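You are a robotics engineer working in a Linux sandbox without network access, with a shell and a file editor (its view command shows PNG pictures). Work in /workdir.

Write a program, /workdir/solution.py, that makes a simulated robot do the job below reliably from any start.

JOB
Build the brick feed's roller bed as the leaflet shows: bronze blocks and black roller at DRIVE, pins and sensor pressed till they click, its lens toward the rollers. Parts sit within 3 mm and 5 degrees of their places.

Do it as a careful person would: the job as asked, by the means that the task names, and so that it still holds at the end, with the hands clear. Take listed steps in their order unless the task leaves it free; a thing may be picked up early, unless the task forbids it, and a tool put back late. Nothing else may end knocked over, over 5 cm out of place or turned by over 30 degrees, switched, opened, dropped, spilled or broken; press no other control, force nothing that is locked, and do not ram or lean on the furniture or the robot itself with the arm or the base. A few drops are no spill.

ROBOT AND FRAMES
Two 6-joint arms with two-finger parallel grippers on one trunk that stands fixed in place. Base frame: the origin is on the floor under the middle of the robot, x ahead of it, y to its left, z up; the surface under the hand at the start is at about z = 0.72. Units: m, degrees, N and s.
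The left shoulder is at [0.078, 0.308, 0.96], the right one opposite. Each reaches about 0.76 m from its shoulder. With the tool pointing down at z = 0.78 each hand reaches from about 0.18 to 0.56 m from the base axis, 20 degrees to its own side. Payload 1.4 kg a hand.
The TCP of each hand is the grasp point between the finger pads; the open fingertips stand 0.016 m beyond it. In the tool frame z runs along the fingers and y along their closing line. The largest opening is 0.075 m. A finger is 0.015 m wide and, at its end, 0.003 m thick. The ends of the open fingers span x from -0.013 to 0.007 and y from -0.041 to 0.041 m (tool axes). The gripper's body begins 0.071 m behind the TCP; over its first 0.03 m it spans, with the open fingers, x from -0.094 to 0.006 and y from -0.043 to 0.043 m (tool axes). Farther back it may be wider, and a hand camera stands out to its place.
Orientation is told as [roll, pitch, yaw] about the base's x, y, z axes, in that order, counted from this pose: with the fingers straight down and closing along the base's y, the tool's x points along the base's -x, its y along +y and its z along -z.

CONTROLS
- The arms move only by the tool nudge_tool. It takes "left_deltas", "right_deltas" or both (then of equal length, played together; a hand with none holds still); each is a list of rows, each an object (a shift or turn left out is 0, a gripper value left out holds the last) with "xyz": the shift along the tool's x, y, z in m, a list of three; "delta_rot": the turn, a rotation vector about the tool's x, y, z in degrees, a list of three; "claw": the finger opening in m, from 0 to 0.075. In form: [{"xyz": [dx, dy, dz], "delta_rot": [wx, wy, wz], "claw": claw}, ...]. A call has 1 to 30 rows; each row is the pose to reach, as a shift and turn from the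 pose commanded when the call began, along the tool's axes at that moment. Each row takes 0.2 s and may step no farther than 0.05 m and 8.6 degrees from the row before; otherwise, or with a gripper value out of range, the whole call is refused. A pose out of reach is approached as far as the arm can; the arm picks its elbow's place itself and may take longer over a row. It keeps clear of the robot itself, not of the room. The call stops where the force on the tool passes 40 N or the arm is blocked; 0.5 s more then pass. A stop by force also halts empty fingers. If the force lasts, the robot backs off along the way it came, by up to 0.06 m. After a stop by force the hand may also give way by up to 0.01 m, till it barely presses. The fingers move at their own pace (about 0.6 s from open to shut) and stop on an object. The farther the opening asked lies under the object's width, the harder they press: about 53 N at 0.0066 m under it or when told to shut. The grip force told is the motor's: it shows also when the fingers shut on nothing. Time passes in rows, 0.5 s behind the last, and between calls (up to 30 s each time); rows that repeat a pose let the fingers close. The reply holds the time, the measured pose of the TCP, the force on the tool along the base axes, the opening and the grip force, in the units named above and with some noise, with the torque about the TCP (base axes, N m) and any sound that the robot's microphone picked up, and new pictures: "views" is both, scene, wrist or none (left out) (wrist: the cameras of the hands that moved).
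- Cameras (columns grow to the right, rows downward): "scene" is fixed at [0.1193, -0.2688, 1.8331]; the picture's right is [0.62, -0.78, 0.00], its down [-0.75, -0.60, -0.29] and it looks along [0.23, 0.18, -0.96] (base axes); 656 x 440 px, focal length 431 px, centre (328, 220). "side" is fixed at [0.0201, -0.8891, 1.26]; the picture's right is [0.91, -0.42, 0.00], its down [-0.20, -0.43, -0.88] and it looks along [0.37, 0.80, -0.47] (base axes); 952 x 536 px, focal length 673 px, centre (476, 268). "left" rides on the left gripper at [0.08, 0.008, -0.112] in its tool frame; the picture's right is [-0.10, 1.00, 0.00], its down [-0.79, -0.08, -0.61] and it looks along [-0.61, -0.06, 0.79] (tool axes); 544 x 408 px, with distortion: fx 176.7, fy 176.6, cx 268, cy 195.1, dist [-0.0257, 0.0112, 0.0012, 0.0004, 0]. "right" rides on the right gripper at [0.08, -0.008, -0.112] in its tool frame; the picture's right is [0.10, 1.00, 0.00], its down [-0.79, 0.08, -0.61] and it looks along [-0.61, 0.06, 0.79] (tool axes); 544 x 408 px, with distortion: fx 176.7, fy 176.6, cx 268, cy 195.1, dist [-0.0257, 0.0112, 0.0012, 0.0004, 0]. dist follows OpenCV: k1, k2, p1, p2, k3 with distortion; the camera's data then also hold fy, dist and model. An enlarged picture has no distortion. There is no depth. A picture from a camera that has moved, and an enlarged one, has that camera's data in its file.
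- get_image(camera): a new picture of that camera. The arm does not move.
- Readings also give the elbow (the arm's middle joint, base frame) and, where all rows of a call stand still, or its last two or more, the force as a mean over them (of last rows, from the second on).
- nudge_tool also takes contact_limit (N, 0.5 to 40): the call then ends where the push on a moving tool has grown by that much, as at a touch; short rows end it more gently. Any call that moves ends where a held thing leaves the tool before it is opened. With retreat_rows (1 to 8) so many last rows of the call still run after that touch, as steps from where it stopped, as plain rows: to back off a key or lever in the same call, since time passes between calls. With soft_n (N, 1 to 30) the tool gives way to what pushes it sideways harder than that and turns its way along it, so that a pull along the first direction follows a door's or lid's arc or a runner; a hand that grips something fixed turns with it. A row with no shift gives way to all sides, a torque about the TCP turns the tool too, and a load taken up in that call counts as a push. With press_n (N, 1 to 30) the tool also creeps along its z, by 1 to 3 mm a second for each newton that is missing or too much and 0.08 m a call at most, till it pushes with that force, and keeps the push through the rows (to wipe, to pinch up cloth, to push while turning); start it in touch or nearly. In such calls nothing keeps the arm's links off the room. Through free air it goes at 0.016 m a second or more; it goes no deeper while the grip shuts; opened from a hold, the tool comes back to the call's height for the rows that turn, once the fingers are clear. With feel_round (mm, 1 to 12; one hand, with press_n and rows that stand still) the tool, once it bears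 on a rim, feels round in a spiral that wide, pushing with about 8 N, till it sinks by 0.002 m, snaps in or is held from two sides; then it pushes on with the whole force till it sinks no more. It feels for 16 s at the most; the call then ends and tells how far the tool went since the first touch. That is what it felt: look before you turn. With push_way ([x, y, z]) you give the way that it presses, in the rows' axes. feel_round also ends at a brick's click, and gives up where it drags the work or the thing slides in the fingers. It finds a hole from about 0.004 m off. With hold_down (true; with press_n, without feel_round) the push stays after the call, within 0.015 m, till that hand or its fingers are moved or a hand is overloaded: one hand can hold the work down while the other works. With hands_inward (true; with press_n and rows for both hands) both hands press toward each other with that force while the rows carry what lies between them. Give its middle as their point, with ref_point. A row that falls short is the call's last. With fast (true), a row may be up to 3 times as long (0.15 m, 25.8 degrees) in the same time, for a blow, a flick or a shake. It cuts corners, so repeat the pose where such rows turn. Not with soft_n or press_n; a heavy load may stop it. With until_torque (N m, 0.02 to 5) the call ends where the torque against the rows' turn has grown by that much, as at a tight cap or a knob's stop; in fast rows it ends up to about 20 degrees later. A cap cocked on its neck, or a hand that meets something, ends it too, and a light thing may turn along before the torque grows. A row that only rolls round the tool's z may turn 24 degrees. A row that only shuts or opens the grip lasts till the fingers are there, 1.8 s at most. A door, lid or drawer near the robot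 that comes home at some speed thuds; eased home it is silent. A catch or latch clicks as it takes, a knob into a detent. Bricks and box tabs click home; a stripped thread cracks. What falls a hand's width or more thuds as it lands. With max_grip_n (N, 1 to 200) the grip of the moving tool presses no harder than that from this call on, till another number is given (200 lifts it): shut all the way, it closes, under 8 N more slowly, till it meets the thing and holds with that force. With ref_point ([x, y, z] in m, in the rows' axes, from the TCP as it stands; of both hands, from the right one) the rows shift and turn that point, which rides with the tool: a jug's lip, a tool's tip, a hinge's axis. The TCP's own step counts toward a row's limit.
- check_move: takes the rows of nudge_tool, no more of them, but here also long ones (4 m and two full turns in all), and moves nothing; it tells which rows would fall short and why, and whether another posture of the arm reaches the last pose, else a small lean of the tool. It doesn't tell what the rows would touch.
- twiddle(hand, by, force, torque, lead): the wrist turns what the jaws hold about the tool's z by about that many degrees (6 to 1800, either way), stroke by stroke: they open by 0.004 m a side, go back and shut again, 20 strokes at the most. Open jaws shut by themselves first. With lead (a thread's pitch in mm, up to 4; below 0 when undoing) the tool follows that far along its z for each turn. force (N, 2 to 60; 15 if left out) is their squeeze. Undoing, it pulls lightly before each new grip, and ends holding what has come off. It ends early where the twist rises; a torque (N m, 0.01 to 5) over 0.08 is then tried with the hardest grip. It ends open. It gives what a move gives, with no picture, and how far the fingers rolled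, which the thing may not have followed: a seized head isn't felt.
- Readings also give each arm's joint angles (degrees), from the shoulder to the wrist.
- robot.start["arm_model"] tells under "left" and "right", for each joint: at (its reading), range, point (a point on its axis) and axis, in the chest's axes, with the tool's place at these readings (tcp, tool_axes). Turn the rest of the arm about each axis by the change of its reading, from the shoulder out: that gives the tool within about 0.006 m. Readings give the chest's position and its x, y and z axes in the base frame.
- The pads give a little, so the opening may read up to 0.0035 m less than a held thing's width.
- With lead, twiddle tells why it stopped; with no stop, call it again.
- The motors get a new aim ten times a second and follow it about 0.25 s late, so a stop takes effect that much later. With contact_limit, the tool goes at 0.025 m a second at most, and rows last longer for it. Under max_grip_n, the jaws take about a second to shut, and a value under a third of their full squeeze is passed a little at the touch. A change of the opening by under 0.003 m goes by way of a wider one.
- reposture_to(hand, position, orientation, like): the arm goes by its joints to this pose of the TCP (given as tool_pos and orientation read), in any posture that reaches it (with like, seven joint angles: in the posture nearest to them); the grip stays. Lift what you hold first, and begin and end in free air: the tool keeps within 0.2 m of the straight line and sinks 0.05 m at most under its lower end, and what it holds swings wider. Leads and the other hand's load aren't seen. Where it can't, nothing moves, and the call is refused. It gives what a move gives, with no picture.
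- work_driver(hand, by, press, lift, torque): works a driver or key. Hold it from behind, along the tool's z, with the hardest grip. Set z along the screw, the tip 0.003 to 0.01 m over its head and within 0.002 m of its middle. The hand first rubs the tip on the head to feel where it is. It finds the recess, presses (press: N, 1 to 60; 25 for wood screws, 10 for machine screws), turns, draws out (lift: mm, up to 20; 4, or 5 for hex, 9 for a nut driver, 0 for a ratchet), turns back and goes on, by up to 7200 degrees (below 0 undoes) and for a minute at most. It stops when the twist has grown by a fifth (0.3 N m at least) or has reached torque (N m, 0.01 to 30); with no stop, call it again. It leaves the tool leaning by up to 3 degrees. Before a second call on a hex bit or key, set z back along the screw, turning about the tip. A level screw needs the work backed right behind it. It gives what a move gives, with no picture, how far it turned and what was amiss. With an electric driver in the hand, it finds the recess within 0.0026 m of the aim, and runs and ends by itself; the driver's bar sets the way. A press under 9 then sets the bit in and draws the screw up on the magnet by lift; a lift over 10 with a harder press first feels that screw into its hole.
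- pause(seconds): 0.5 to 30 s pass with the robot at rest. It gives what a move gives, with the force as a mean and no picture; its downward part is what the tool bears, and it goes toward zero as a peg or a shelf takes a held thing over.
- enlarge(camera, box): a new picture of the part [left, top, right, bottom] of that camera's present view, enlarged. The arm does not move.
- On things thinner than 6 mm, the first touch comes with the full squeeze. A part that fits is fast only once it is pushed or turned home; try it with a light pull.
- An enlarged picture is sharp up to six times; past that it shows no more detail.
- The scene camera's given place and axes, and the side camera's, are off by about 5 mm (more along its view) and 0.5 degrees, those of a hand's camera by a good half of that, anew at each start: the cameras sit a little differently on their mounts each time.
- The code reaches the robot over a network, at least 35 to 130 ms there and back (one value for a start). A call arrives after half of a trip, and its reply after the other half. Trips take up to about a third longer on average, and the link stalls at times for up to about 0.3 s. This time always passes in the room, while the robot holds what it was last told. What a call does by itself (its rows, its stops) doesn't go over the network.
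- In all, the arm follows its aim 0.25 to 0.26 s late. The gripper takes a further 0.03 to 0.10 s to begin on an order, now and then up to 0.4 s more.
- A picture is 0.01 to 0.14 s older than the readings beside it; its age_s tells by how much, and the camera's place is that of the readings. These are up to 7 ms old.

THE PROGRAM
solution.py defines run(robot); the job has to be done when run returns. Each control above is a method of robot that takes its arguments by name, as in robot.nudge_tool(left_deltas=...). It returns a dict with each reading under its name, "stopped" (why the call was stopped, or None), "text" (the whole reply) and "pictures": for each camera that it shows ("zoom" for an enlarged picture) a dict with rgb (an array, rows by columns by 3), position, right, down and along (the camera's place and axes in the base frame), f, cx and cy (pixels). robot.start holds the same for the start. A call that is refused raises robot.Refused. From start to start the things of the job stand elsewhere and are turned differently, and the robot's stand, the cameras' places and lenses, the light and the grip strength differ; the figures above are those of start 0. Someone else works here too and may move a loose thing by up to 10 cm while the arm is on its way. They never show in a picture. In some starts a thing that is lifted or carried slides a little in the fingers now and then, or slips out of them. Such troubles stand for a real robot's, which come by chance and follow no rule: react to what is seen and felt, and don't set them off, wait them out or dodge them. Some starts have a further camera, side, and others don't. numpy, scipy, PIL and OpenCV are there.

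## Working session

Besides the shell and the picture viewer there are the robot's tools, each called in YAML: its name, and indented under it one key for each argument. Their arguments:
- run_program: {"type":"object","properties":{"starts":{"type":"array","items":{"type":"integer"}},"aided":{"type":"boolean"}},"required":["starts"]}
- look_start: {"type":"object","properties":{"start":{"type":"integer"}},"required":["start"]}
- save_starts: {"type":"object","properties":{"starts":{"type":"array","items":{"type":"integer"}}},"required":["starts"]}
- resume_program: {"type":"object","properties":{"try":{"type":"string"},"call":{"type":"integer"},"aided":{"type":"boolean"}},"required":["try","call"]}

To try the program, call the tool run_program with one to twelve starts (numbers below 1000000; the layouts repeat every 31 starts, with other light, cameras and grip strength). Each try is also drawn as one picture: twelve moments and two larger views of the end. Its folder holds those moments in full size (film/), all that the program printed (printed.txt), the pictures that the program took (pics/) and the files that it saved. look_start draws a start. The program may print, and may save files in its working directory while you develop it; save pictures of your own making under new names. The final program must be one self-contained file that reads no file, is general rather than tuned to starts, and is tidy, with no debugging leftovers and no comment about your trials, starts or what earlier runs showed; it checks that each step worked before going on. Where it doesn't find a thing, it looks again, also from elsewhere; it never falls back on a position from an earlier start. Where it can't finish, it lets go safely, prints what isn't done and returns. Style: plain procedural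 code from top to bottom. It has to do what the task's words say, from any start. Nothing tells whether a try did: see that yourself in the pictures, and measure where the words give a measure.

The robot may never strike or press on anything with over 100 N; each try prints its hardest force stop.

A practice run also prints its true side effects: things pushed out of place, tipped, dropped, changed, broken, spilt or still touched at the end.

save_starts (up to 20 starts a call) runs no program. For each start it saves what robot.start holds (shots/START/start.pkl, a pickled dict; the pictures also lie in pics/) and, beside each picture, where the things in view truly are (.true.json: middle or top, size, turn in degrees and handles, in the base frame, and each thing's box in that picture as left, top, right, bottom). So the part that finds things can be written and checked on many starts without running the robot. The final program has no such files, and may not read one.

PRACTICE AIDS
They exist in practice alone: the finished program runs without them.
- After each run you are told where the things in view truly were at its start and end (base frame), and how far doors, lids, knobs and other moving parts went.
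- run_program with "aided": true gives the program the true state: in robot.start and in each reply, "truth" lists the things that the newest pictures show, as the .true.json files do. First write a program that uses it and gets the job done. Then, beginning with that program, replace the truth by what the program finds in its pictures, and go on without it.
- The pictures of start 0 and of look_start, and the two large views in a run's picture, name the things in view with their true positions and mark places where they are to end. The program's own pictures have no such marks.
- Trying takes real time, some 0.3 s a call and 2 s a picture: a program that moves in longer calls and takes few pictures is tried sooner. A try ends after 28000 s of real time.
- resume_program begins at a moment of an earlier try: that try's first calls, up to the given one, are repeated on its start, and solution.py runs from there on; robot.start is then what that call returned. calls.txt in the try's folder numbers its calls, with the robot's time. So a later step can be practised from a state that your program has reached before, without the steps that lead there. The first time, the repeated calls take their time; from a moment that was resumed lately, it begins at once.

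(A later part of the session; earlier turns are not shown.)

```bash
cd /workdir && cat src/motion.py src/arm.py
```

```text
# ------------------------------------------------------------------ moving the arms

# Each arm has a model of where it truly is: six joint offsets, six more that hold only nearby, the sag of three
# joints under weight and the place of its foot. Every look at a known thing improves it.
ARMS = {}
MOST_DROOP = np.array([1.0, 3.0, 2.0, 4.5, 3.0, 1.5])
STIFFNESS = np.array([1.4, 1.4, 1.4, 0.175, 0.175, 0.175])
NEARBY = np.array([0.3, 0.15, 0.15, 0.15, 0.25, 0.25])
STRETCH = np.array([0, -0.49, 1, -0.51, 0, 0])
PARKED = np.array([-80.0, 4, 98, 78, 90, 0])


class Mishap(Exception):
    """A step did not go as planned."""


def joint_terms(weight):
    return np.hstack([np.eye(6), np.eye(6), np.diag(weight)[:, 1:4]])


def friction(hand, q):
    """How many degrees each joint trails its command. The shoulder's friction grows with its load."""
    return np.array([0.18, 0.25 + 0.058 * chain(hand, q)[2][1], 0.3, 0.23, 0.38, 0.27])


def true_pose(hand, q=None):
    arm = ARMS[hand]
    q = arm["q"] if q is None else q
    return pose(arm["model"][15:] * MM) @ chain(hand, q + joint_terms(chain(hand, q)[2]) @ arm["model"][:15])[0]


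def in_range(q):
    """The nearest joint angles that keep off the stops and off the elbow's dead point."""
    return np.clip(q + STRETCH * max(0, 21 - q[2]), LOWEST + 1, HIGHEST - 1)


def joints_to(hand, T):
    """The joint readings at which the tool is truly at T, or as near as the joints go."""
    model = ARMS[hand]["model"]
    q = true = joints_for(hand, pose(-model[15:] * MM) @ T)[0]
    for _ in range(2):
        q = true - joint_terms(chain(hand, q)[2]) @ model[:15]
    return in_range(q)


def take_reading(hand, reply):
    arm, q = ARMS[hand], read_joints(reply, hand)
    keep = np.exp(-np.abs(q - arm["q"]) / 20 - np.minimum(np.abs(q - arm["q"]), 0.5) * 0.4)
    fade = np.r_[np.ones(6), keep, np.ones(6)]
    arm["model"] *= fade
    arm["doubt"] = arm["doubt"] * np.outer(fade, fade) + np.diag(np.r_[np.zeros(6), NEARBY ** 2 * (1 - keep ** 2), np.zeros(6)])
    arm.update(q=q, read=read_pose(reply, hand), width=reply[hand + "_width"] / MM, force=np.array(reply[hand + "_force"]))
    heard = str(reply.get("heard"))
    WORLD["snapped"] = (WORLD["snapped"] or "snap" in heard or "click" in heard) and "pop" not in heard


def command(robot, hand, q):
    """Sends an arm in free air to the joint angles q, which also settles what pose it is commanded to."""
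    T = chain(hand, q)[0]
    angles = Rotation.from_matrix(T[:3, :3] @ DOWN).as_euler("xyz", degrees=True)
    take_reading(hand, robot.reposture_to(hand=hand, position=T[:3, 3].tolist(), orientation=angles.tolist(), like=np.insert(q, 2, 0).tolist()))
    ARMS[hand]["aim"] = q


def drive(robot, hand, path, claw=None, **options):
    """Plays a path of commanded joint angles. A stop is a mishap unless the options ask for one."""
    arm = ARMS[hand]
    for first in range(0, len(path), 30):
        back, rows = inverse(chain(hand, arm["aim"])[0]), []
        for q in path[first:first + 30]:
            twist = pose_twist(back @ chain(hand, q)[0])
            rows.append({"xyz": twist[:3].tolist(), "delta_rot": (twist[3:] / DEG).tolist(), **({} if claw is None else {"claw": claw * MM})})
        reply = robot.nudge_tool(**{hand + "_deltas": rows}, **options)
        take_reading(hand, reply)
        arm["aim"] = arm["q"] if reply["stopped"] else q
        if reply["stopped"] and not options:
            raise Mishap(reply["stopped"])
    return reply


def between(hand, a, b, pace=1.0):
    """Rows from the joint angles a to b."""
    J = chain(hand, (a + b) / 2)[1]
    count = 1 + int(max(np.abs(J[:3] * (b - a)).sum(1).max() / 0.035, np.linalg.norm(J[3:] @ (b - a)) / DEG / 6, np.abs(b - a).max() / 5) / pace)
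    return [a + (b - a) * (k + 1) / count for k in range(count)]


def straight(hand, a, b):
    """Joint angles along the straight way from the tool pose a to b."""
    twist = pose_twist(inverse(a) @ b)
    count = 1 + int(np.linalg.norm(twist[:3]) / 0.02)
    return [joints_to(hand, a @ twist_pose(twist * (k + 1) / count)) for k in range(count)]


def follow(robot, hand, stops, pace=1.0, claw=None, **options):
    """Moves through joint readings, with the commands running ahead by the droop and the friction."""
    arm = ARMS[hand]
    path, before = [arm["aim"]], arm["q"]
    for q in stops:
        play = friction(hand, q)
        lead = play * np.clip((q - before) / 0.15, -1, 1)
        path += between(hand, path[-1], in_range(q + arm["droop"] + lead), pace)
        before = q
    start = arm["q"]
    reply = drive(robot, hand, path[1:] + path[-1:], claw, **options)
    if not reply["stopped"]:
        lag = arm["aim"] - arm["q"]
        moved = (np.abs(arm["q"] - start) > 0.1) & (np.abs(lead) >= play)
        droop = np.where(moved, (arm["droop"] + lag - lead) / 2, np.clip(arm["droop"], lag - play, lag + play))
        arm["droop"] = np.clip(droop - STRETCH * (droop[2] - np.clip(droop[2], -2, 2)), -MOST_DROOP, MOST_DROOP)
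    return reply


def glide(robot, hand, T, pace=0.5, claw=None, **options):
    return follow(robot, hand, straight(hand, true_pose(hand), T), pace, claw, **options)


def settle(robot, hand, T, within, tries=5):
    """Brings the tool to a pose close by, to within so many millimetres along the base's axes."""
    for _ in range(tries):
        miss = pose_twist(inverse(T) @ true_pose(hand))
        if np.all(np.abs(T[:3, :3] @ miss[:3]) < np.array(within) * MM) and np.linalg.norm(miss[3:]) < 0.8 * DEG:
            return True
        glide(robot, hand, T)
    return False


def bear(robot, hand, T, force, point, rows=4):
    """Commands the tool beyond the pose T, so far that it pushes with a force at a point of the tool."""
    arm, q = ARMS[hand], joints_to(hand, T)
    torque = chain(hand, q)[1].T / DEG @ np.r_[force, np.cross(T[:3, :3] @ point, force)]
    give = torque / STIFFNESS
    lead = friction(hand, q) * np.clip((q + give - arm["q"]) / 0.3, -1, 1)
    aim = in_range(q + arm["droop"] + give + lead)
    rows = max(rows, len(between(hand, arm["aim"], aim, 0.4)))
    return drive(robot, hand, list(np.linspace(arm["aim"], aim, rows + 1)[1:]) + [aim])


def ease(robot, hand):
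    """Takes the push off a tool, so that it stays where it is."""
    arm = ARMS[hand]
    drive(robot, hand, between(hand, arm["aim"], arm["q"] + arm["droop"], 0.3))


def raised(T, millimetres):
    return pose(EZ * millimetres * MM) @ T


def travel(robot, hand, T, claw=None, needless=0):
    """Goes to a tool pose, as low as keeps the hand and its load well clear of everything. False if it is that near already (mm and degrees)."""
    arm, start = ARMS[hand], true_pose(hand)
    way = pose_twist(inverse(start) @ T)
    if max(np.linalg.norm(way[:3]) / MM, np.linalg.norm(way[3:]) / DEG) < needless:
        return False
    points = hand_points(hand, max(arm["width"], claw or 0))
    if arm["held"]:
        points = np.vstack([points, carry(arm["grip"], arm["held"]["shape"]["points"][::7])])
    maps = obstacles(arm["held"])
    for level in range(40, 320, 20):
        a, b = (raised(end, max(0, level - (end[2, 3] - BENCH) / MM)) for end in (start, T))
        qa, qb = joints_to(hand, a), joints_to(hand, b)
        if headroom(maps, np.array([true_pose(hand, q) for q in [qa] + between(hand, qa, qb, 0.5)]), points)[:, -1].min() > 14:
            break
    up, down = straight(hand, start, a), straight(hand, b, T)
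    follow(robot, hand, up + [qa, qb, qb] + down, claw=claw)
    return True


def squeeze(robot, hand, claw, **options):
    drive(robot, hand, [ARMS[hand]["aim"]] * 2, claw, **options)


def park(robot, hand):
    if np.abs(ARMS[hand]["q"] - PARKED).max() > 6:
        travel(robot, hand, true_pose(hand, PARKED))


# ------------------------------------------------------------------ looking with a hand's camera

TIPS = make_shape([box((-1, 1), (-1, 1), (-300, -299))], step=0.6, lines=[
    np.array([(-32, 38, -20), (-5.9, 38, 16), (6.9, 38, 16), (6.9, 40.6, 16), (6.9, 45.5, -11.5), (6.9, 51.1, -25)]) * (1, side, 1) for side in (-1, 1)])


def close_view(robot, hand, point, size):
    """An enlarged view of a hand's camera, about size millimetres wide at a point."""
    arm = ARMS[hand]
    wide = dict(arm["lens"], T=true_pose(hand) @ arm["mount"])
    full = np.array(wide["rgb"].shape[1::-1])
    half = full / 2 * np.clip(size * MM * wide["f"][0] / np.linalg.norm(point - wide["T"][:3, 3]) / full[0], 1 / 6, 0.6)
    middle = np.clip(project(wide, point), half, full - half)
    picture = robot.enlarge(camera=hand, box=[int(v) for v in (*(middle - half), *(middle + half))])["pictures"]["zoom"]
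    return make_view(picture, wide["T"] @ inverse(arm["read"] @ arm["told mount"]) @ camera_pose(picture))


def sway(hand, T):
    """How the terms of an arm's model move a thing that its camera sees at T."""
    arm = ARMS[hand]
    _, J, weight = chain(hand, arm["q"])
    J = np.hstack([J @ joint_terms(weight), np.eye(6, 3) * MM])
    lever = T[:3, 3] - true_pose(hand)[:3, 3]
    return np.vstack([T[:3, :3].T @ (J[:3] + np.cross(J[3:].T, lever).T), T[:3, :3].T @ J[3:]])


def in_the_way(hand, but):
    """What may hide a thing from a hand's camera."""
    arm, tool = ARMS[hand], true_pose(hand)
    if arm["held"]:
        arm["held"]["T"] = tool @ arm["grip"]
    return solids(thing for thing in WORLD["things"] if thing is not but) + [(fingers_shape(arm["width"] - 1.5), tool)]


def sight(hand, view, thing, spread, least=0.6, rounds=2):
    """Finds a thing in a view of a hand's camera and corrects both its pose and the arm's model. False if it isn't there."""
    arm, T = ARMS[hand], thing["T"]
    H = sway(hand, T)
    whole = H @ arm["doubt"] @ H.T + spread
    seen, cover, share = locate(view, thing["shape"], T, whole, in_the_way(hand, thing), rounds)
    if share < least:
        return False
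    gain, before = arm["doubt"] @ H.T @ np.linalg.inv(whole), true_pose(hand)
    arm["model"] -= gain @ pose_twist(inverse(T) @ seen)
    arm["doubt"] -= gain @ (whole - cover) @ gain.T
    moved = true_pose(hand) @ inverse(before)
    view["T"] = moved @ view["T"]
    if thing["kind"] != "frame":
        thing["T"] = moved @ seen
    return True


def wake(robot, hand):
    """Parks an arm and finds how its camera sits, by the open fingertips in its view."""
    q = read_joints(robot.start, hand)
    doubt = np.diag(np.r_[np.full(6, 2.0), NEARBY, np.full(3, 0.08), np.full(3, 10.0)] ** 2)
    arm = ARMS[hand] = {"q": q, "droop": np.zeros(6), "model": np.zeros(18), "doubt": doubt, "held": None}
    command(robot, hand, np.r_[-10, PARKED[1:]])
    picture = drive(robot, hand, [arm["aim"]] * 4, 75, views="wrist")["pictures"][hand]
    arm["lens"] = make_view(picture)
    arm["mount"] = arm["told mount"] = inverse(arm["read"]) @ camera_pose(picture)
    tool = true_pose(hand)
    seen, _, share = locate(close_view(robot, hand, tool[:3, 3], 125), TIPS, tool, spread_of(3, 0.25), rounds=4)
    if share > 0.5:
        arm["mount"] = inverse(seen) @ tool @ arm["mount"]
    drive(robot, hand, between(hand, arm["aim"], PARKED))


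# ------------------------------------------------------------------ the arms' geometry (joint angles in degrees)

SIDE = {"left": 1, "right": -1}
DOWN = np.diag([-1.0, 1.0, -1.0])
LOWEST = np.array([-100, -60, 14, -86, 8, -114])
HIGHEST = np.array([100, 110, 165, 86, 172, 114])
UPPER_ARM, FOREARM = 0.264, np.hypot(0.245, 0.06)


def chain(hand, q):
    """The tool's pose, the Jacobian per degree and the weight's torque on each joint."""
    s = SIDE[hand]
    points = np.c_[[0.06, 0.08, 0.08, 0.325, 0.325, 0.325], np.full(6, 0.3 * s), [0.92, 0.96, 1.224, 1.284, 1.21, 1.17]]
    axes = np.array([-s * EZ, EY, EY, EY, s * EX, s * EZ])
    T = np.eye(4)
    for k, angle in enumerate(q - np.array([0, 0, 90, 90, 90, 0])):
        step = pose(points[k]) @ turn(axes[k], angle) @ pose(-points[k])
        points[k], axes[k], T = carry(T, points[k]), T[:3, :3] @ axes[k], T @ step
    T = T @ pose((0.281, 0.3 * s, 1.0437), DOWN)
    masses = [(1, points[1:3].mean(0), 1.2), (2, points[2:4].mean(0), 1.0), (3, points[4], 0.45), (5, carry(T, (-0.04, 0, -0.1)), 0.9)]
    weight = [sum(np.cross(c - points[j], -9.8 * m * EZ) @ axes[j] for k, c, m in masses if k >= j) for j in range(6)]
    return T, np.vstack([np.cross(axes, T[:3, 3] - points).T, axes.T]) * DEG, np.array(weight)


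def joints_for(hand, T):
    """The joint angles for one or many tool poses, and how much longer the arm could stretch."""
    s = SIDE[hand]
    x, z = T[..., :3, 0], T[..., :3, 2]
    w = T[..., :3, 3] - 0.1663 * z - 0.044 * x - (0.06, 0.3 * s, 0.96)
    swing = np.arctan2(w[..., 1], w[..., 0])
    out = np.stack([np.cos(swing), np.sin(swing), 0 * swing], -1)
    aside = np.arcsin(np.clip(np.cross(out, z)[..., 2], -1, 1))
    pitch = np.arctan2((z * out).sum(-1), z[..., 2]) % (2 * np.pi)
    r, h = (w * out).sum(-1) - 0.02 - 0.074 * np.sin(pitch), w[..., 2] - 0.074 * np.cos(pitch)
    span = np.hypot(r, h)
    bend = np.arccos(np.clip((span ** 2 - UPPER_ARM ** 2 - FOREARM ** 2) / (2 * UPPER_ARM * FOREARM), -1, 1))
    shoulder = np.arctan2(r, h) - np.arctan2(FOREARM * np.sin(bend), UPPER_ARM + FOREARM * np.cos(bend))
    elbow = bend + np.arctan2(0.06, 0.245)
    x0 = np.cos(pitch)[..., None] * out - np.sin(pitch)[..., None] * EZ
    roll = np.arctan2((x * np.cross(z, x0)).sum(-1), (x * x0).sum(-1))
    q = np.stack([-s * swing, shoulder, elbow, pitch - shoulder - elbow, np.pi / 2 + s * aside, -s * roll], -1)
    return q / DEG, UPPER_ARM + FOREARM - span


def read_pose(reading, hand):
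    return pose(reading[hand + "_tool_pos"], Rotation.from_euler("xyz", reading[hand + "_orientation"], degrees=True).as_matrix() @ DOWN)


def read_joints(reading, hand):
    """The joint readings, with their rounding evened out by the finer reading of the tool's place."""
    q = np.delete(reading[hand + "_joint angles"], 2)
    T, J, _ = chain(hand, q)
    J = J[:3] / MM
    return q + J.T @ np.linalg.solve(J @ J.T + 4 * np.eye(3), (reading[hand + "_tool_pos"] - T[:3, 3]) / MM)
```

```bash
cd /workdir && cat src/plan.py src/things.py
```

```text
# ------------------------------------------------------------------ planning grasps

ANGLE_STEP = 5
TIGHT = np.array([np.inf, 4.0, 1.6, 0.6, 0.25, 0.08, 0.0])
TILTS = {"block": 20, "sensor": 10, "pin": 20, "roller": 0, "bar": 0}
GRASPS = {}


def grasps_of(name):
    """Tool poses in the frame of a kind of part, each row turning round one closing axis, with their widths and costs."""
    if name not in GRASPS:
        rows = []
        for axis, width, spots in HOLDS[family(name)]:
            points, z = hand_points("left", width + 4), EX if axis is EZ else EZ
            for y, (spot, depth, cost) in itertools.product((axis, -axis), spots):
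                for angle in range(0, 360, ANGLE_STEP):
                    T = pose(np.array(spot) * MM, np.c_[np.cross(y, z), y, z]) @ turn(EY, angle) @ shift(z=depth - 16)
                    rows.append((T, width, cost if depth_in(KINDS[name]["shape"], carry(T, points)).min() > MM else np.inf))
        GRASPS[name] = [np.array(column) for column in zip(*rows)]
    return GRASPS[name]


def tool_costs(hand, tools, widths, maps):
    """How awkward each tool pose is for an arm, and how many of the margins it keeps with the fingers that far apart."""
    model = ARMS[hand]["model"]
    costs, kept = np.full(len(tools), np.inf), np.zeros(len(tools), int)
    index = np.flatnonzero((tools[:, 2, 2] < -0.35) & (np.abs(tools[:, 2, 1]) < 0.65))
    q, spare = joints_for(hand, pose(-model[15:] * MM) @ tools[index])
    edge = np.minimum(q - model[:6] - LOWEST, HIGHEST - q + model[:6]).min(1)
    fine = (edge > 0.5) & (spare > MM)
    index, edge, spare = index[fine], edge[fine], spare[fine] / MM
    costs[index] = (0.3 * np.clip(1 - edge / 12, 0, 1) + 0.4 * np.clip(1 - spare / 12, 0, 1) + 0.3 * np.clip(1 - spare / 60, 0, 1)
                    + 2.0 * (edge < 3) + 2.0 * (spare < 3) + 0.3 * (1 + tools[index, 2, 2]) + 1.5 * tools[index, 2, 1] ** 2)
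    for T in WORLD["shunned"]:
        costs[index] += (np.linalg.norm(tools[index, :3, 3] - T[:3, 3], axis=1) < 0.02) & ((tools[index, :3, :3] * T[:3, :3]).sum((1, 2)) > 2.85)
    widths = np.broadcast_to(widths, len(tools))
    for width in np.unique(widths[index]):
        some, points = index[widths[index] == width], hand_points(hand, width)
        some = some[headroom(maps[..., :1], tools[some], points[::17])[:, 0] > 0]
        kept[some] = (headroom(maps, tools[some], points) > 0).sum(1)
    return costs + TIGHT[kept], kept


def grasp_costs(name, poses, maps, wanted=True, wider=0):
    """For each pose of a part, each hand and each grasp: what it costs to have the hand there."""
    grasps, widths, own = grasps_of(name)
    index = np.flatnonzero(np.isfinite(own) & wanted)
    tools = (np.array(poses)[:, None] @ grasps[index]).reshape(-1, 4, 4)
    costs = np.full((len(poses), 2, len(grasps)), np.inf, np.float32)
    for k, hand in enumerate(SIDE):
        costs[:, k, index] = tool_costs(hand, tools, (np.zeros((len(poses), 1)) + wider + widths[index] + 6).ravel(), maps)[0].reshape(len(poses), -1)
    return costs


def alike(name, T):
    """The poses in which a part looks the same as at T."""
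    turns = {"block": [turn(EZ, a) for a in (0, 180)], "sensor": [UPRIGHT], "pin": [turn(EZ, a) for a in range(0, 360, 10)],
             "bar": [turn(EZ, a) @ turn(EX, b) for a in (0, 180) for b in (0, 180)],
             "roller": [turn(EZ, a) @ turn(EX, b) for a in (0, 180)[:1 + (name == "steel roller")] for b in range(0, 360, 10)]}
    return [T @ step for step in turns[family(name)]]


def nearest_alike(name, T, to):
    return max(alike(name, T), key=lambda other: (other[:3, :3] * to[:3, :3]).sum())


def turned(T, axis, degrees):
    """The pose T, turned on the spot round an axis of the base."""
    return pose(T[:3, 3]) @ turn(axis, degrees) @ pose(axes=T[:3, :3])


def release_poses(name, place):
    """The poses, with their costs, from which a part can be let into its place. Blocks and rollers go in leaning toward the robot."""
    rise, tilts = {"block": (18, (6,)), "roller": (3, (5,)), "pin": (3, (0, 5, -5, 10, -10)), "bar": (1, (0, 5, 10, 15, 20, 25))}.get(family(name), (0, (0,)))
    along = -WORLD["frame"]["T"][:3, 1] * np.sign(WORLD["frame"]["T"][0, 0])
    return [(raised(turned(T, T[:3, 1] if name == "pin" else along, tilt), rise + 0.14 * abs(tilt)), abs(tilt) / 25)
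            for T in alike(name, place) for tilt in tilts]


def free_spots(maps, radius):
    """A spread of spots on the bench with room for a thing of that radius."""
    room = cv2.distanceTransform(((maps[::2, ::2, 0] <= 1) & ~WORLD["unseen"]).astype(np.uint8), cv2.DIST_L2, 3) * 2
    spots = np.stack(np.meshgrid(np.arange(0.24, 0.58, 0.01), np.arange(-0.42, 0.42, 0.01)), -1).reshape(-1, 2)
    room, chosen = np.minimum(room[tuple(cells_of(spots).T // 2)], radius + 35), []
    for k in np.argsort(np.linalg.norm(spots - (0.38, 0), axis=1) / MM / 40 - room):
        if room[k] > radius + 10 and all(np.linalg.norm(spots[k] - other) > 0.06 for other in chosen):
            chosen.append(spots[k])
    return chosen[:14]


def rests_of(name):
    """The ways in which a kind of part is put down."""
    return [ON_END] if name == "pin" else KINDS[name]["rests"]


def stopovers(name, maps, rests):
    """Poses on the bench in which a part can be put down to be taken anew."""
    shape = KINDS[name]["shape"]
    poses = np.array([resting(shape, pose((*spot, BENCH)) @ turn(EZ, yaw) @ rest, BENCH)
                      for spot in free_spots(maps, min(shape["radius"] / MM, 22)) for yaw in range(0, 360, 15) for rest in rests])
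    return poses[headroom(maps[..., -1:], raised(poses, 2), shape["points"][::5])[:, 0] > 0] if len(poses) else poses


def with_tilts(name, costs):
    """The costs of putting down, where a part may be let go a little tilted and right itself."""
    rows = costs.reshape(len(costs), -1, 360 // ANGLE_STEP)
    steps = range(-TILTS[family(name)] // ANGLE_STEP, TILTS[family(name)] // ANGLE_STEP + 1)
    return np.min([np.roll(rows, step, 2) + abs(step) * 0.1 for step in steps], 0).reshape(costs.shape)


def ways_on(name, places, maps, effort):
    """What it costs to finish from each grasp; with more effort also by way of stopovers, which come with their costs."""
    goals = [goal for place in places for goal in release_poses(name, place)]
    to_go = (grasp_costs(name, [T for T, _ in goals], maps) + np.array([cost for _, cost in goals])[:, None, None]).min(0)
    poses = stopovers(name, maps, rests_of(name)[:None if effort > 1 else 1]) if effort else []
    if not len(poses):
        return to_go, [], []
    there = grasp_costs(name, poses, maps)
    putting, own = with_tilts(name, there), grasps_of(name)[2]
    for _ in range(3):
        onward = 1 + (there + to_go + own).min((1, 2))
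        to_go = np.minimum(to_go, (putting + onward[:, None, None]).min(0))
    return to_go, poses, onward


def best_grasp(thing, to_go, rough, hands=SIDE, near=None):
    """The cheapest way to take a thing: (cost, hand, tool pose, width, opening). With near, it stays close to that tool pose.

    The fingers may come at a small part somewhat askew, and when rough also canted: it squares up as they shut."""
    name, maps = thing["kind"], obstacles(thing)
    grasps, widths, own = grasps_of(name)
    yaws = {"block": (0, 12, -12, 24, -24), "sensor": (0, 12, -12, 24, -24), "pin": (0, 15, -15, 30, -30)}.get(family(name), (0,))
    cants = [(0, 0)] + [(k, a) for k in (0, 1) for a in (12, -12, 22, -22, 32, -32) if rough and family(name) in ("block", "sensor")]
    ways = [(turned(T @ turn(np.eye(3)[k], cant), EZ, yaw), np.hypot(yaw, cant)) for T in alike(name, thing["T"]) for yaw in yaws for k, cant in cants]
    poses, askew = (np.array(column) for column in zip(*ways))
    wider = 3 * np.round(askew / (16 if name == "pin" else 8))
    costs = grasp_costs(name, poses, maps, np.isfinite(to_go).any(0), wider[:, None]) + to_go + own + askew[:, None, None] / 20
    costs[:, [hand not in hands for hand in SIDE]] = np.inf
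    if near is not None:
        agree = np.einsum("ij,pik,gkj->pg", near[:3, :3], poses[:, :3, :3], grasps[:, :3, :3], optimize=True)
        costs += np.arccos(np.clip((agree - 1) / 2, -1, 1))[:, None] / DEG / 40
    p, k, g = np.unravel_index(costs.argmin(), costs.shape)
    hand, tool, opening = list(SIDE)[k], poses[p] @ grasps[g], widths[g] + wider[p] + 6
    kept = tool_costs(hand, tool[None], opening, maps)[1][0]
    return float(costs.min()), hand, tool, widths[g], opening + 1.3 * MARGINS[max(kept, 2) - 1]


def best_release(hand, goals, maps):
    """Of (pose, cost) goals for the held part, the cheapest one, with its whole cost."""
    arm = ARMS[hand]
    tools = np.array([T for T, _ in goals]) @ inverse(arm["grip"])
    costs = tool_costs(hand, tools, round(arm["width"]) + 7, maps)[0] + [cost for _, cost in goals]
    return int(costs.argmin()), float(costs.min())


def places_for(name):
    """Where the parts of a kind belong, the far side first."""
    slots = {"bronze block": (90,), "nylon block": (30, -30, -90)}.get(name, ())
    local = {"drive roller": [shift(0, 90, 47)], "steel roller": [shift(0, y, 47) for y in (30, -30, -90)],
             "bar": [shift(x, 0, 61) @ turn(EZ, 90) for x in (70, -70)], "sensor": [shift(102, 0, 71) @ turn(EZ, 180)],
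             "pin": [shift(x, y, 74.5) for x in (70, -70) for y in (122, -122)]
             }.get(name, [shift(x, y, 43) @ turn(EZ, 90) for x in (70, -70) for y in slots])
    return [WORLD["frame"]["T"] @ T for T in local]


def open_places(name):
    return [place for place in places_for(name) if not near_any(place, of_kind(WORLD["built"], name), 20)]


def best_stopover(hand, stops, onward, maps):
    """Of the stopovers with their costs, the cheapest one for the held part: its pose and whole cost."""
    arm = ARMS[hand]
    name, shape = arm["held"]["kind"], arm["held"]["shape"]
    axis = closing_axis(name, arm["grip"])
    endwise = name == "pin" and axis[2] != 0
    square = pose(axes=Rotation.align_vectors([EY], [axis])[0].as_matrix()) if family(name) in ("pin", "roller") and not endwise else np.eye(4)
    tilts = range(0, 360, 15) if endwise else range(-TILTS[family(name)], TILTS[family(name)] + 1, ANGLE_STEP)
    ways = [(T @ square @ turn(axis, tilt), cost + abs(tilt) / 50 * (not endwise)) for T, cost in zip(stops, onward) if np.isfinite(cost) for tilt in tilts]
    if not ways:
        return None, np.inf
    k, cost = best_release(hand, [(raised(T, 4), cost) for T, cost in ways], maps)
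    return resting(shape, ways[k][0], BENCH), cost


def closing_axis(name, grip):
    """The direction in a held part's frame along which the fingers lie flat on it."""
    if family(name) == "roller" or name == "pin" and abs(grip[1, 2]) < 0.7:
        return unit(grip[1, :3] * ((1, 1, 0) if name == "pin" else (0, 1, 1)))
    return max((sign * axis for axis, _, _ in HOLDS[family(name)] for sign in (1, -1)), key=lambda axis: axis @ grip[1, :3])


def best_plan(name):
    """Which part of a kind to take next, with what it costs to finish from each grasp and the stopovers on the way."""
    places, maps, loose = open_places(name), obstacles(), of_kind(WORLD["things"], name)
    loose = [thing for thing in loose if near_any(thing["T"], [{"T": place} for place in places], 30)] or loose
    for effort, rough, fair in ((0, False, 1.7), (1, False, 4.5), (2, True, np.inf)):
        to_go, stops, onward = ways_on(name, places, maps, effort)
        cost, thing = min(((best_grasp(thing, to_go, rough)[0], thing) for thing in loose), key=lambda pair: pair[0])
        log("plan", name, effort, cost, thing["T"][:3, 3] * 1000)
        if cost < fair:
            return thing, to_go, rough, stops, onward
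    raise Mishap(f"a {name} can't be reached")


# ------------------------------------------------------------------ the frame and the parts

BENCH = 0.72
WALL_TOP = 56.0


def frame_shape():
    pieces = [box((-81.6, 81.6), (-134.5, 134.5), (0, 6.2)), box((86, 118), (-15.8, 15.8), (0, 49.9)), box((89, 115.3), (-13.45, 13.45), (49.9, 59.8))]
    holes = []
    for x in (-70, 70):
        wall = (x - 5.95, x + 5.95)
        pieces.append(box(wall, (-134.5, 134.5), (6.2, 29.9)))
        for a, b in ((-134.5, -102.3), (-77.7, -42.3), (-17.7, 17.7), (42.3, 77.7), (102.3, 134.5)):
            pieces.append(np.vstack([box(wall, (a, b), (29.9, WALL_TOP - 1.95)),
                                     box(wall, (a + 1.35 * (a > -134), b - 1.35 * (b < 134)), (WALL_TOP,))]))
        for side in (-1, 1):
            holes.append(ring(x, 121.9 * side, WALL_TOP, 3.5))
            pieces.append(rod([(WALL_TOP, 2.95), (61, 2.95), (63.3, 1.3)], at=(x, 60 * side, 0), sides=12))
    return make_shape(pieces, holes)


def block_shape():
    pieces = [box((-4.28, 4.28), (-9.17, 9.17), (-12.75, -0.35))]
    for side in (-1, 1):
        for end, across in ((12, (-6.42, 6.42)), (15, (6.42, 9.17)), (15, (-9.17, -6.42))):
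            pieces.append(np.vstack([box((4.28 * side, end * side), across, (-12.75, 9.75)), box((6.15 * side, end * side), across, (12.75,))]))
    return make_shape(pieces, step=1.0)


def roller_shape(pulley):
    pieces = [rod([(-56, 17.2), (-55, 18), (55, 18), (56, 17.2)], 0, sides=36)]
    for side in (-1, 1):
        pieces += [rod([(56 * side, 16), (59.5 * side, 16)], 0), rod([(59.5 * side, 4), (82.5 * side, 4)], 0, sides=16)]
    return make_shape(pieces + [rod([(83, 14), (95, 14)], 0)] * pulley)


FRAME = frame_shape()
BLOCK = block_shape()
BAR = make_shape([box((-134.8, 134.8), (-8.05, 8.05), (-4.9, 4.9))], [ring(x, 0, z, 3.4) for x in (-121.9, -60, 60, 121.9) for z in (-4.9, 4.9)])
PIN = make_shape([rod([(-8.3, 7.85), (5.1, 7.85), (8.3, 6.65)]), rod([(-8.3, 2.85), (-24.2, 2.85), (-28, 1.5)], sides=12)], step=1.0)
SENSOR = make_shape([box((-9.75, 9.75), (-9.85, 9.85), (-20.6, 20.6)), rod([(9.75, 6), (12.75, 6)], 0, (0, 0, 9.5))], step=1.0)
HOLDER = make_shape([box((-84.5, 84.5), (-11.5, 11.5), (-11, 11))])

UPRIGHT, OVER = np.eye(4), turn(EX, 180)
ON_FACE, ON_END = turn(EX, 90), turn(EY, 90)
BLOCK_RESTS = [UPRIGHT, OVER, ON_FACE, ON_END]

# For each kind: its shape, the colours of its pieces, the ways it can rest, how many there are, its half width
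# and how high its wooden stand holds it (mm).
KINDS = {
    "holder": dict(shape=HOLDER, colours=["wood"], rests=[UPRIGHT], count=1, half=11),
    "drive roller": dict(shape=roller_shape(1), colours=["black", "black", "steel", "black", "steel", "bronze"], rests=[UPRIGHT], count=1, half=18, stand=2),
    "steel roller": dict(shape=roller_shape(0), colours=["steel"] * 5, rests=[UPRIGHT], count=3, half=18, stand=2),
    "bar": dict(shape=BAR, colours=["yellow"], rests=[UPRIGHT], count=2, half=8, stand=8),
    "sensor": dict(shape=SENSOR, colours=["grey", "red"], rests=[UPRIGHT, ON_FACE, inverse(ON_FACE), inverse(ON_END)], count=1, half=10),
    "pin": dict(shape=PIN, colours=["red", "steel"], rests=[turn(EY, a) for a in (90, 0, 180, 25, 50, 115)], count=4, half=8),
    "bronze block": dict(shape=BLOCK, colours=["bronze"] * 7, rests=BLOCK_RESTS, count=2, half=9),
    "nylon block": dict(shape=BLOCK, colours=["white"] * 7, rests=BLOCK_RESTS, count=6, half=9),
}


# How a kind can be held: the closing axis, the width there, and spots (place, how far the fingertips reach past it, cost).
BLOCK_SPOTS = [((0, 0, 9), 6, 0.05), ((0, 0, 6), 6, 0), ((0, 0, -6), 6, 0.1), ((0, 0, 0), 3, 0.15), ((0, 0, 3), -3, 1.0)]
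HOLDS = {
    "block": [(EX, 30, BLOCK_SPOTS), (EY, 18.5, BLOCK_SPOTS)],
    "roller": [(EY, 36, [((0, 0, 0), 9, 0), ((18, 0, 0), 9, 0.3), ((-18, 0, 0), 9, 0.3)])],
    "bar": [(EY, 16, [((x, 0, 0), depth, abs(x) / 150 + (4 - depth) / 20) for x in (0, 20, -20, 60, -60) for depth in (4, 1.5, -1)])],
    "pin": [(EY, 16, [((0, 0, 0), 5.5, 0), ((0, 0, 0), 3, 0.1), ((0, 0, 3), 3.5, 0.15), ((0, 0, 0), 0.5, 0.7)]),
            (EY, 6, [((0, 0, -18), 4, 0.8)]), (EZ, 36, [((0, 0, -10), 5, 0.8), ((0, 0, -10), 3, 1.0)])],
    "sensor": [(EY, 20, [((0, 0, 9), 7, 0), ((0, 0, 13), 6, 0.1), ((0, 0, 0), 5, 0.15), ((0, 0, -10), 6, 0.1)])],
}


def family(name):
    return name.split()[-1]


def corners_of(shape, T):
    return carry(T, np.vstack(shape["pieces"]))


def resting(shape, T, level):
    """The pose T, raised or lowered until the shape stands on the level."""
    return pose(EZ * (level - corners_of(shape, T)[:, 2].min())) @ T


def solids(things):
    return [(thing["shape"], thing["T"]) for thing in things]


def of_kind(things, name):
    return [thing for thing in things if thing["kind"] == name]


def near_any(T, things, millimetres):
    return any(np.linalg.norm(thing["T"][:3, 3] - T[:3, 3]) < millimetres * MM for thing in things)


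def without(things, one):
    return [thing for thing in things if thing is not one]
```

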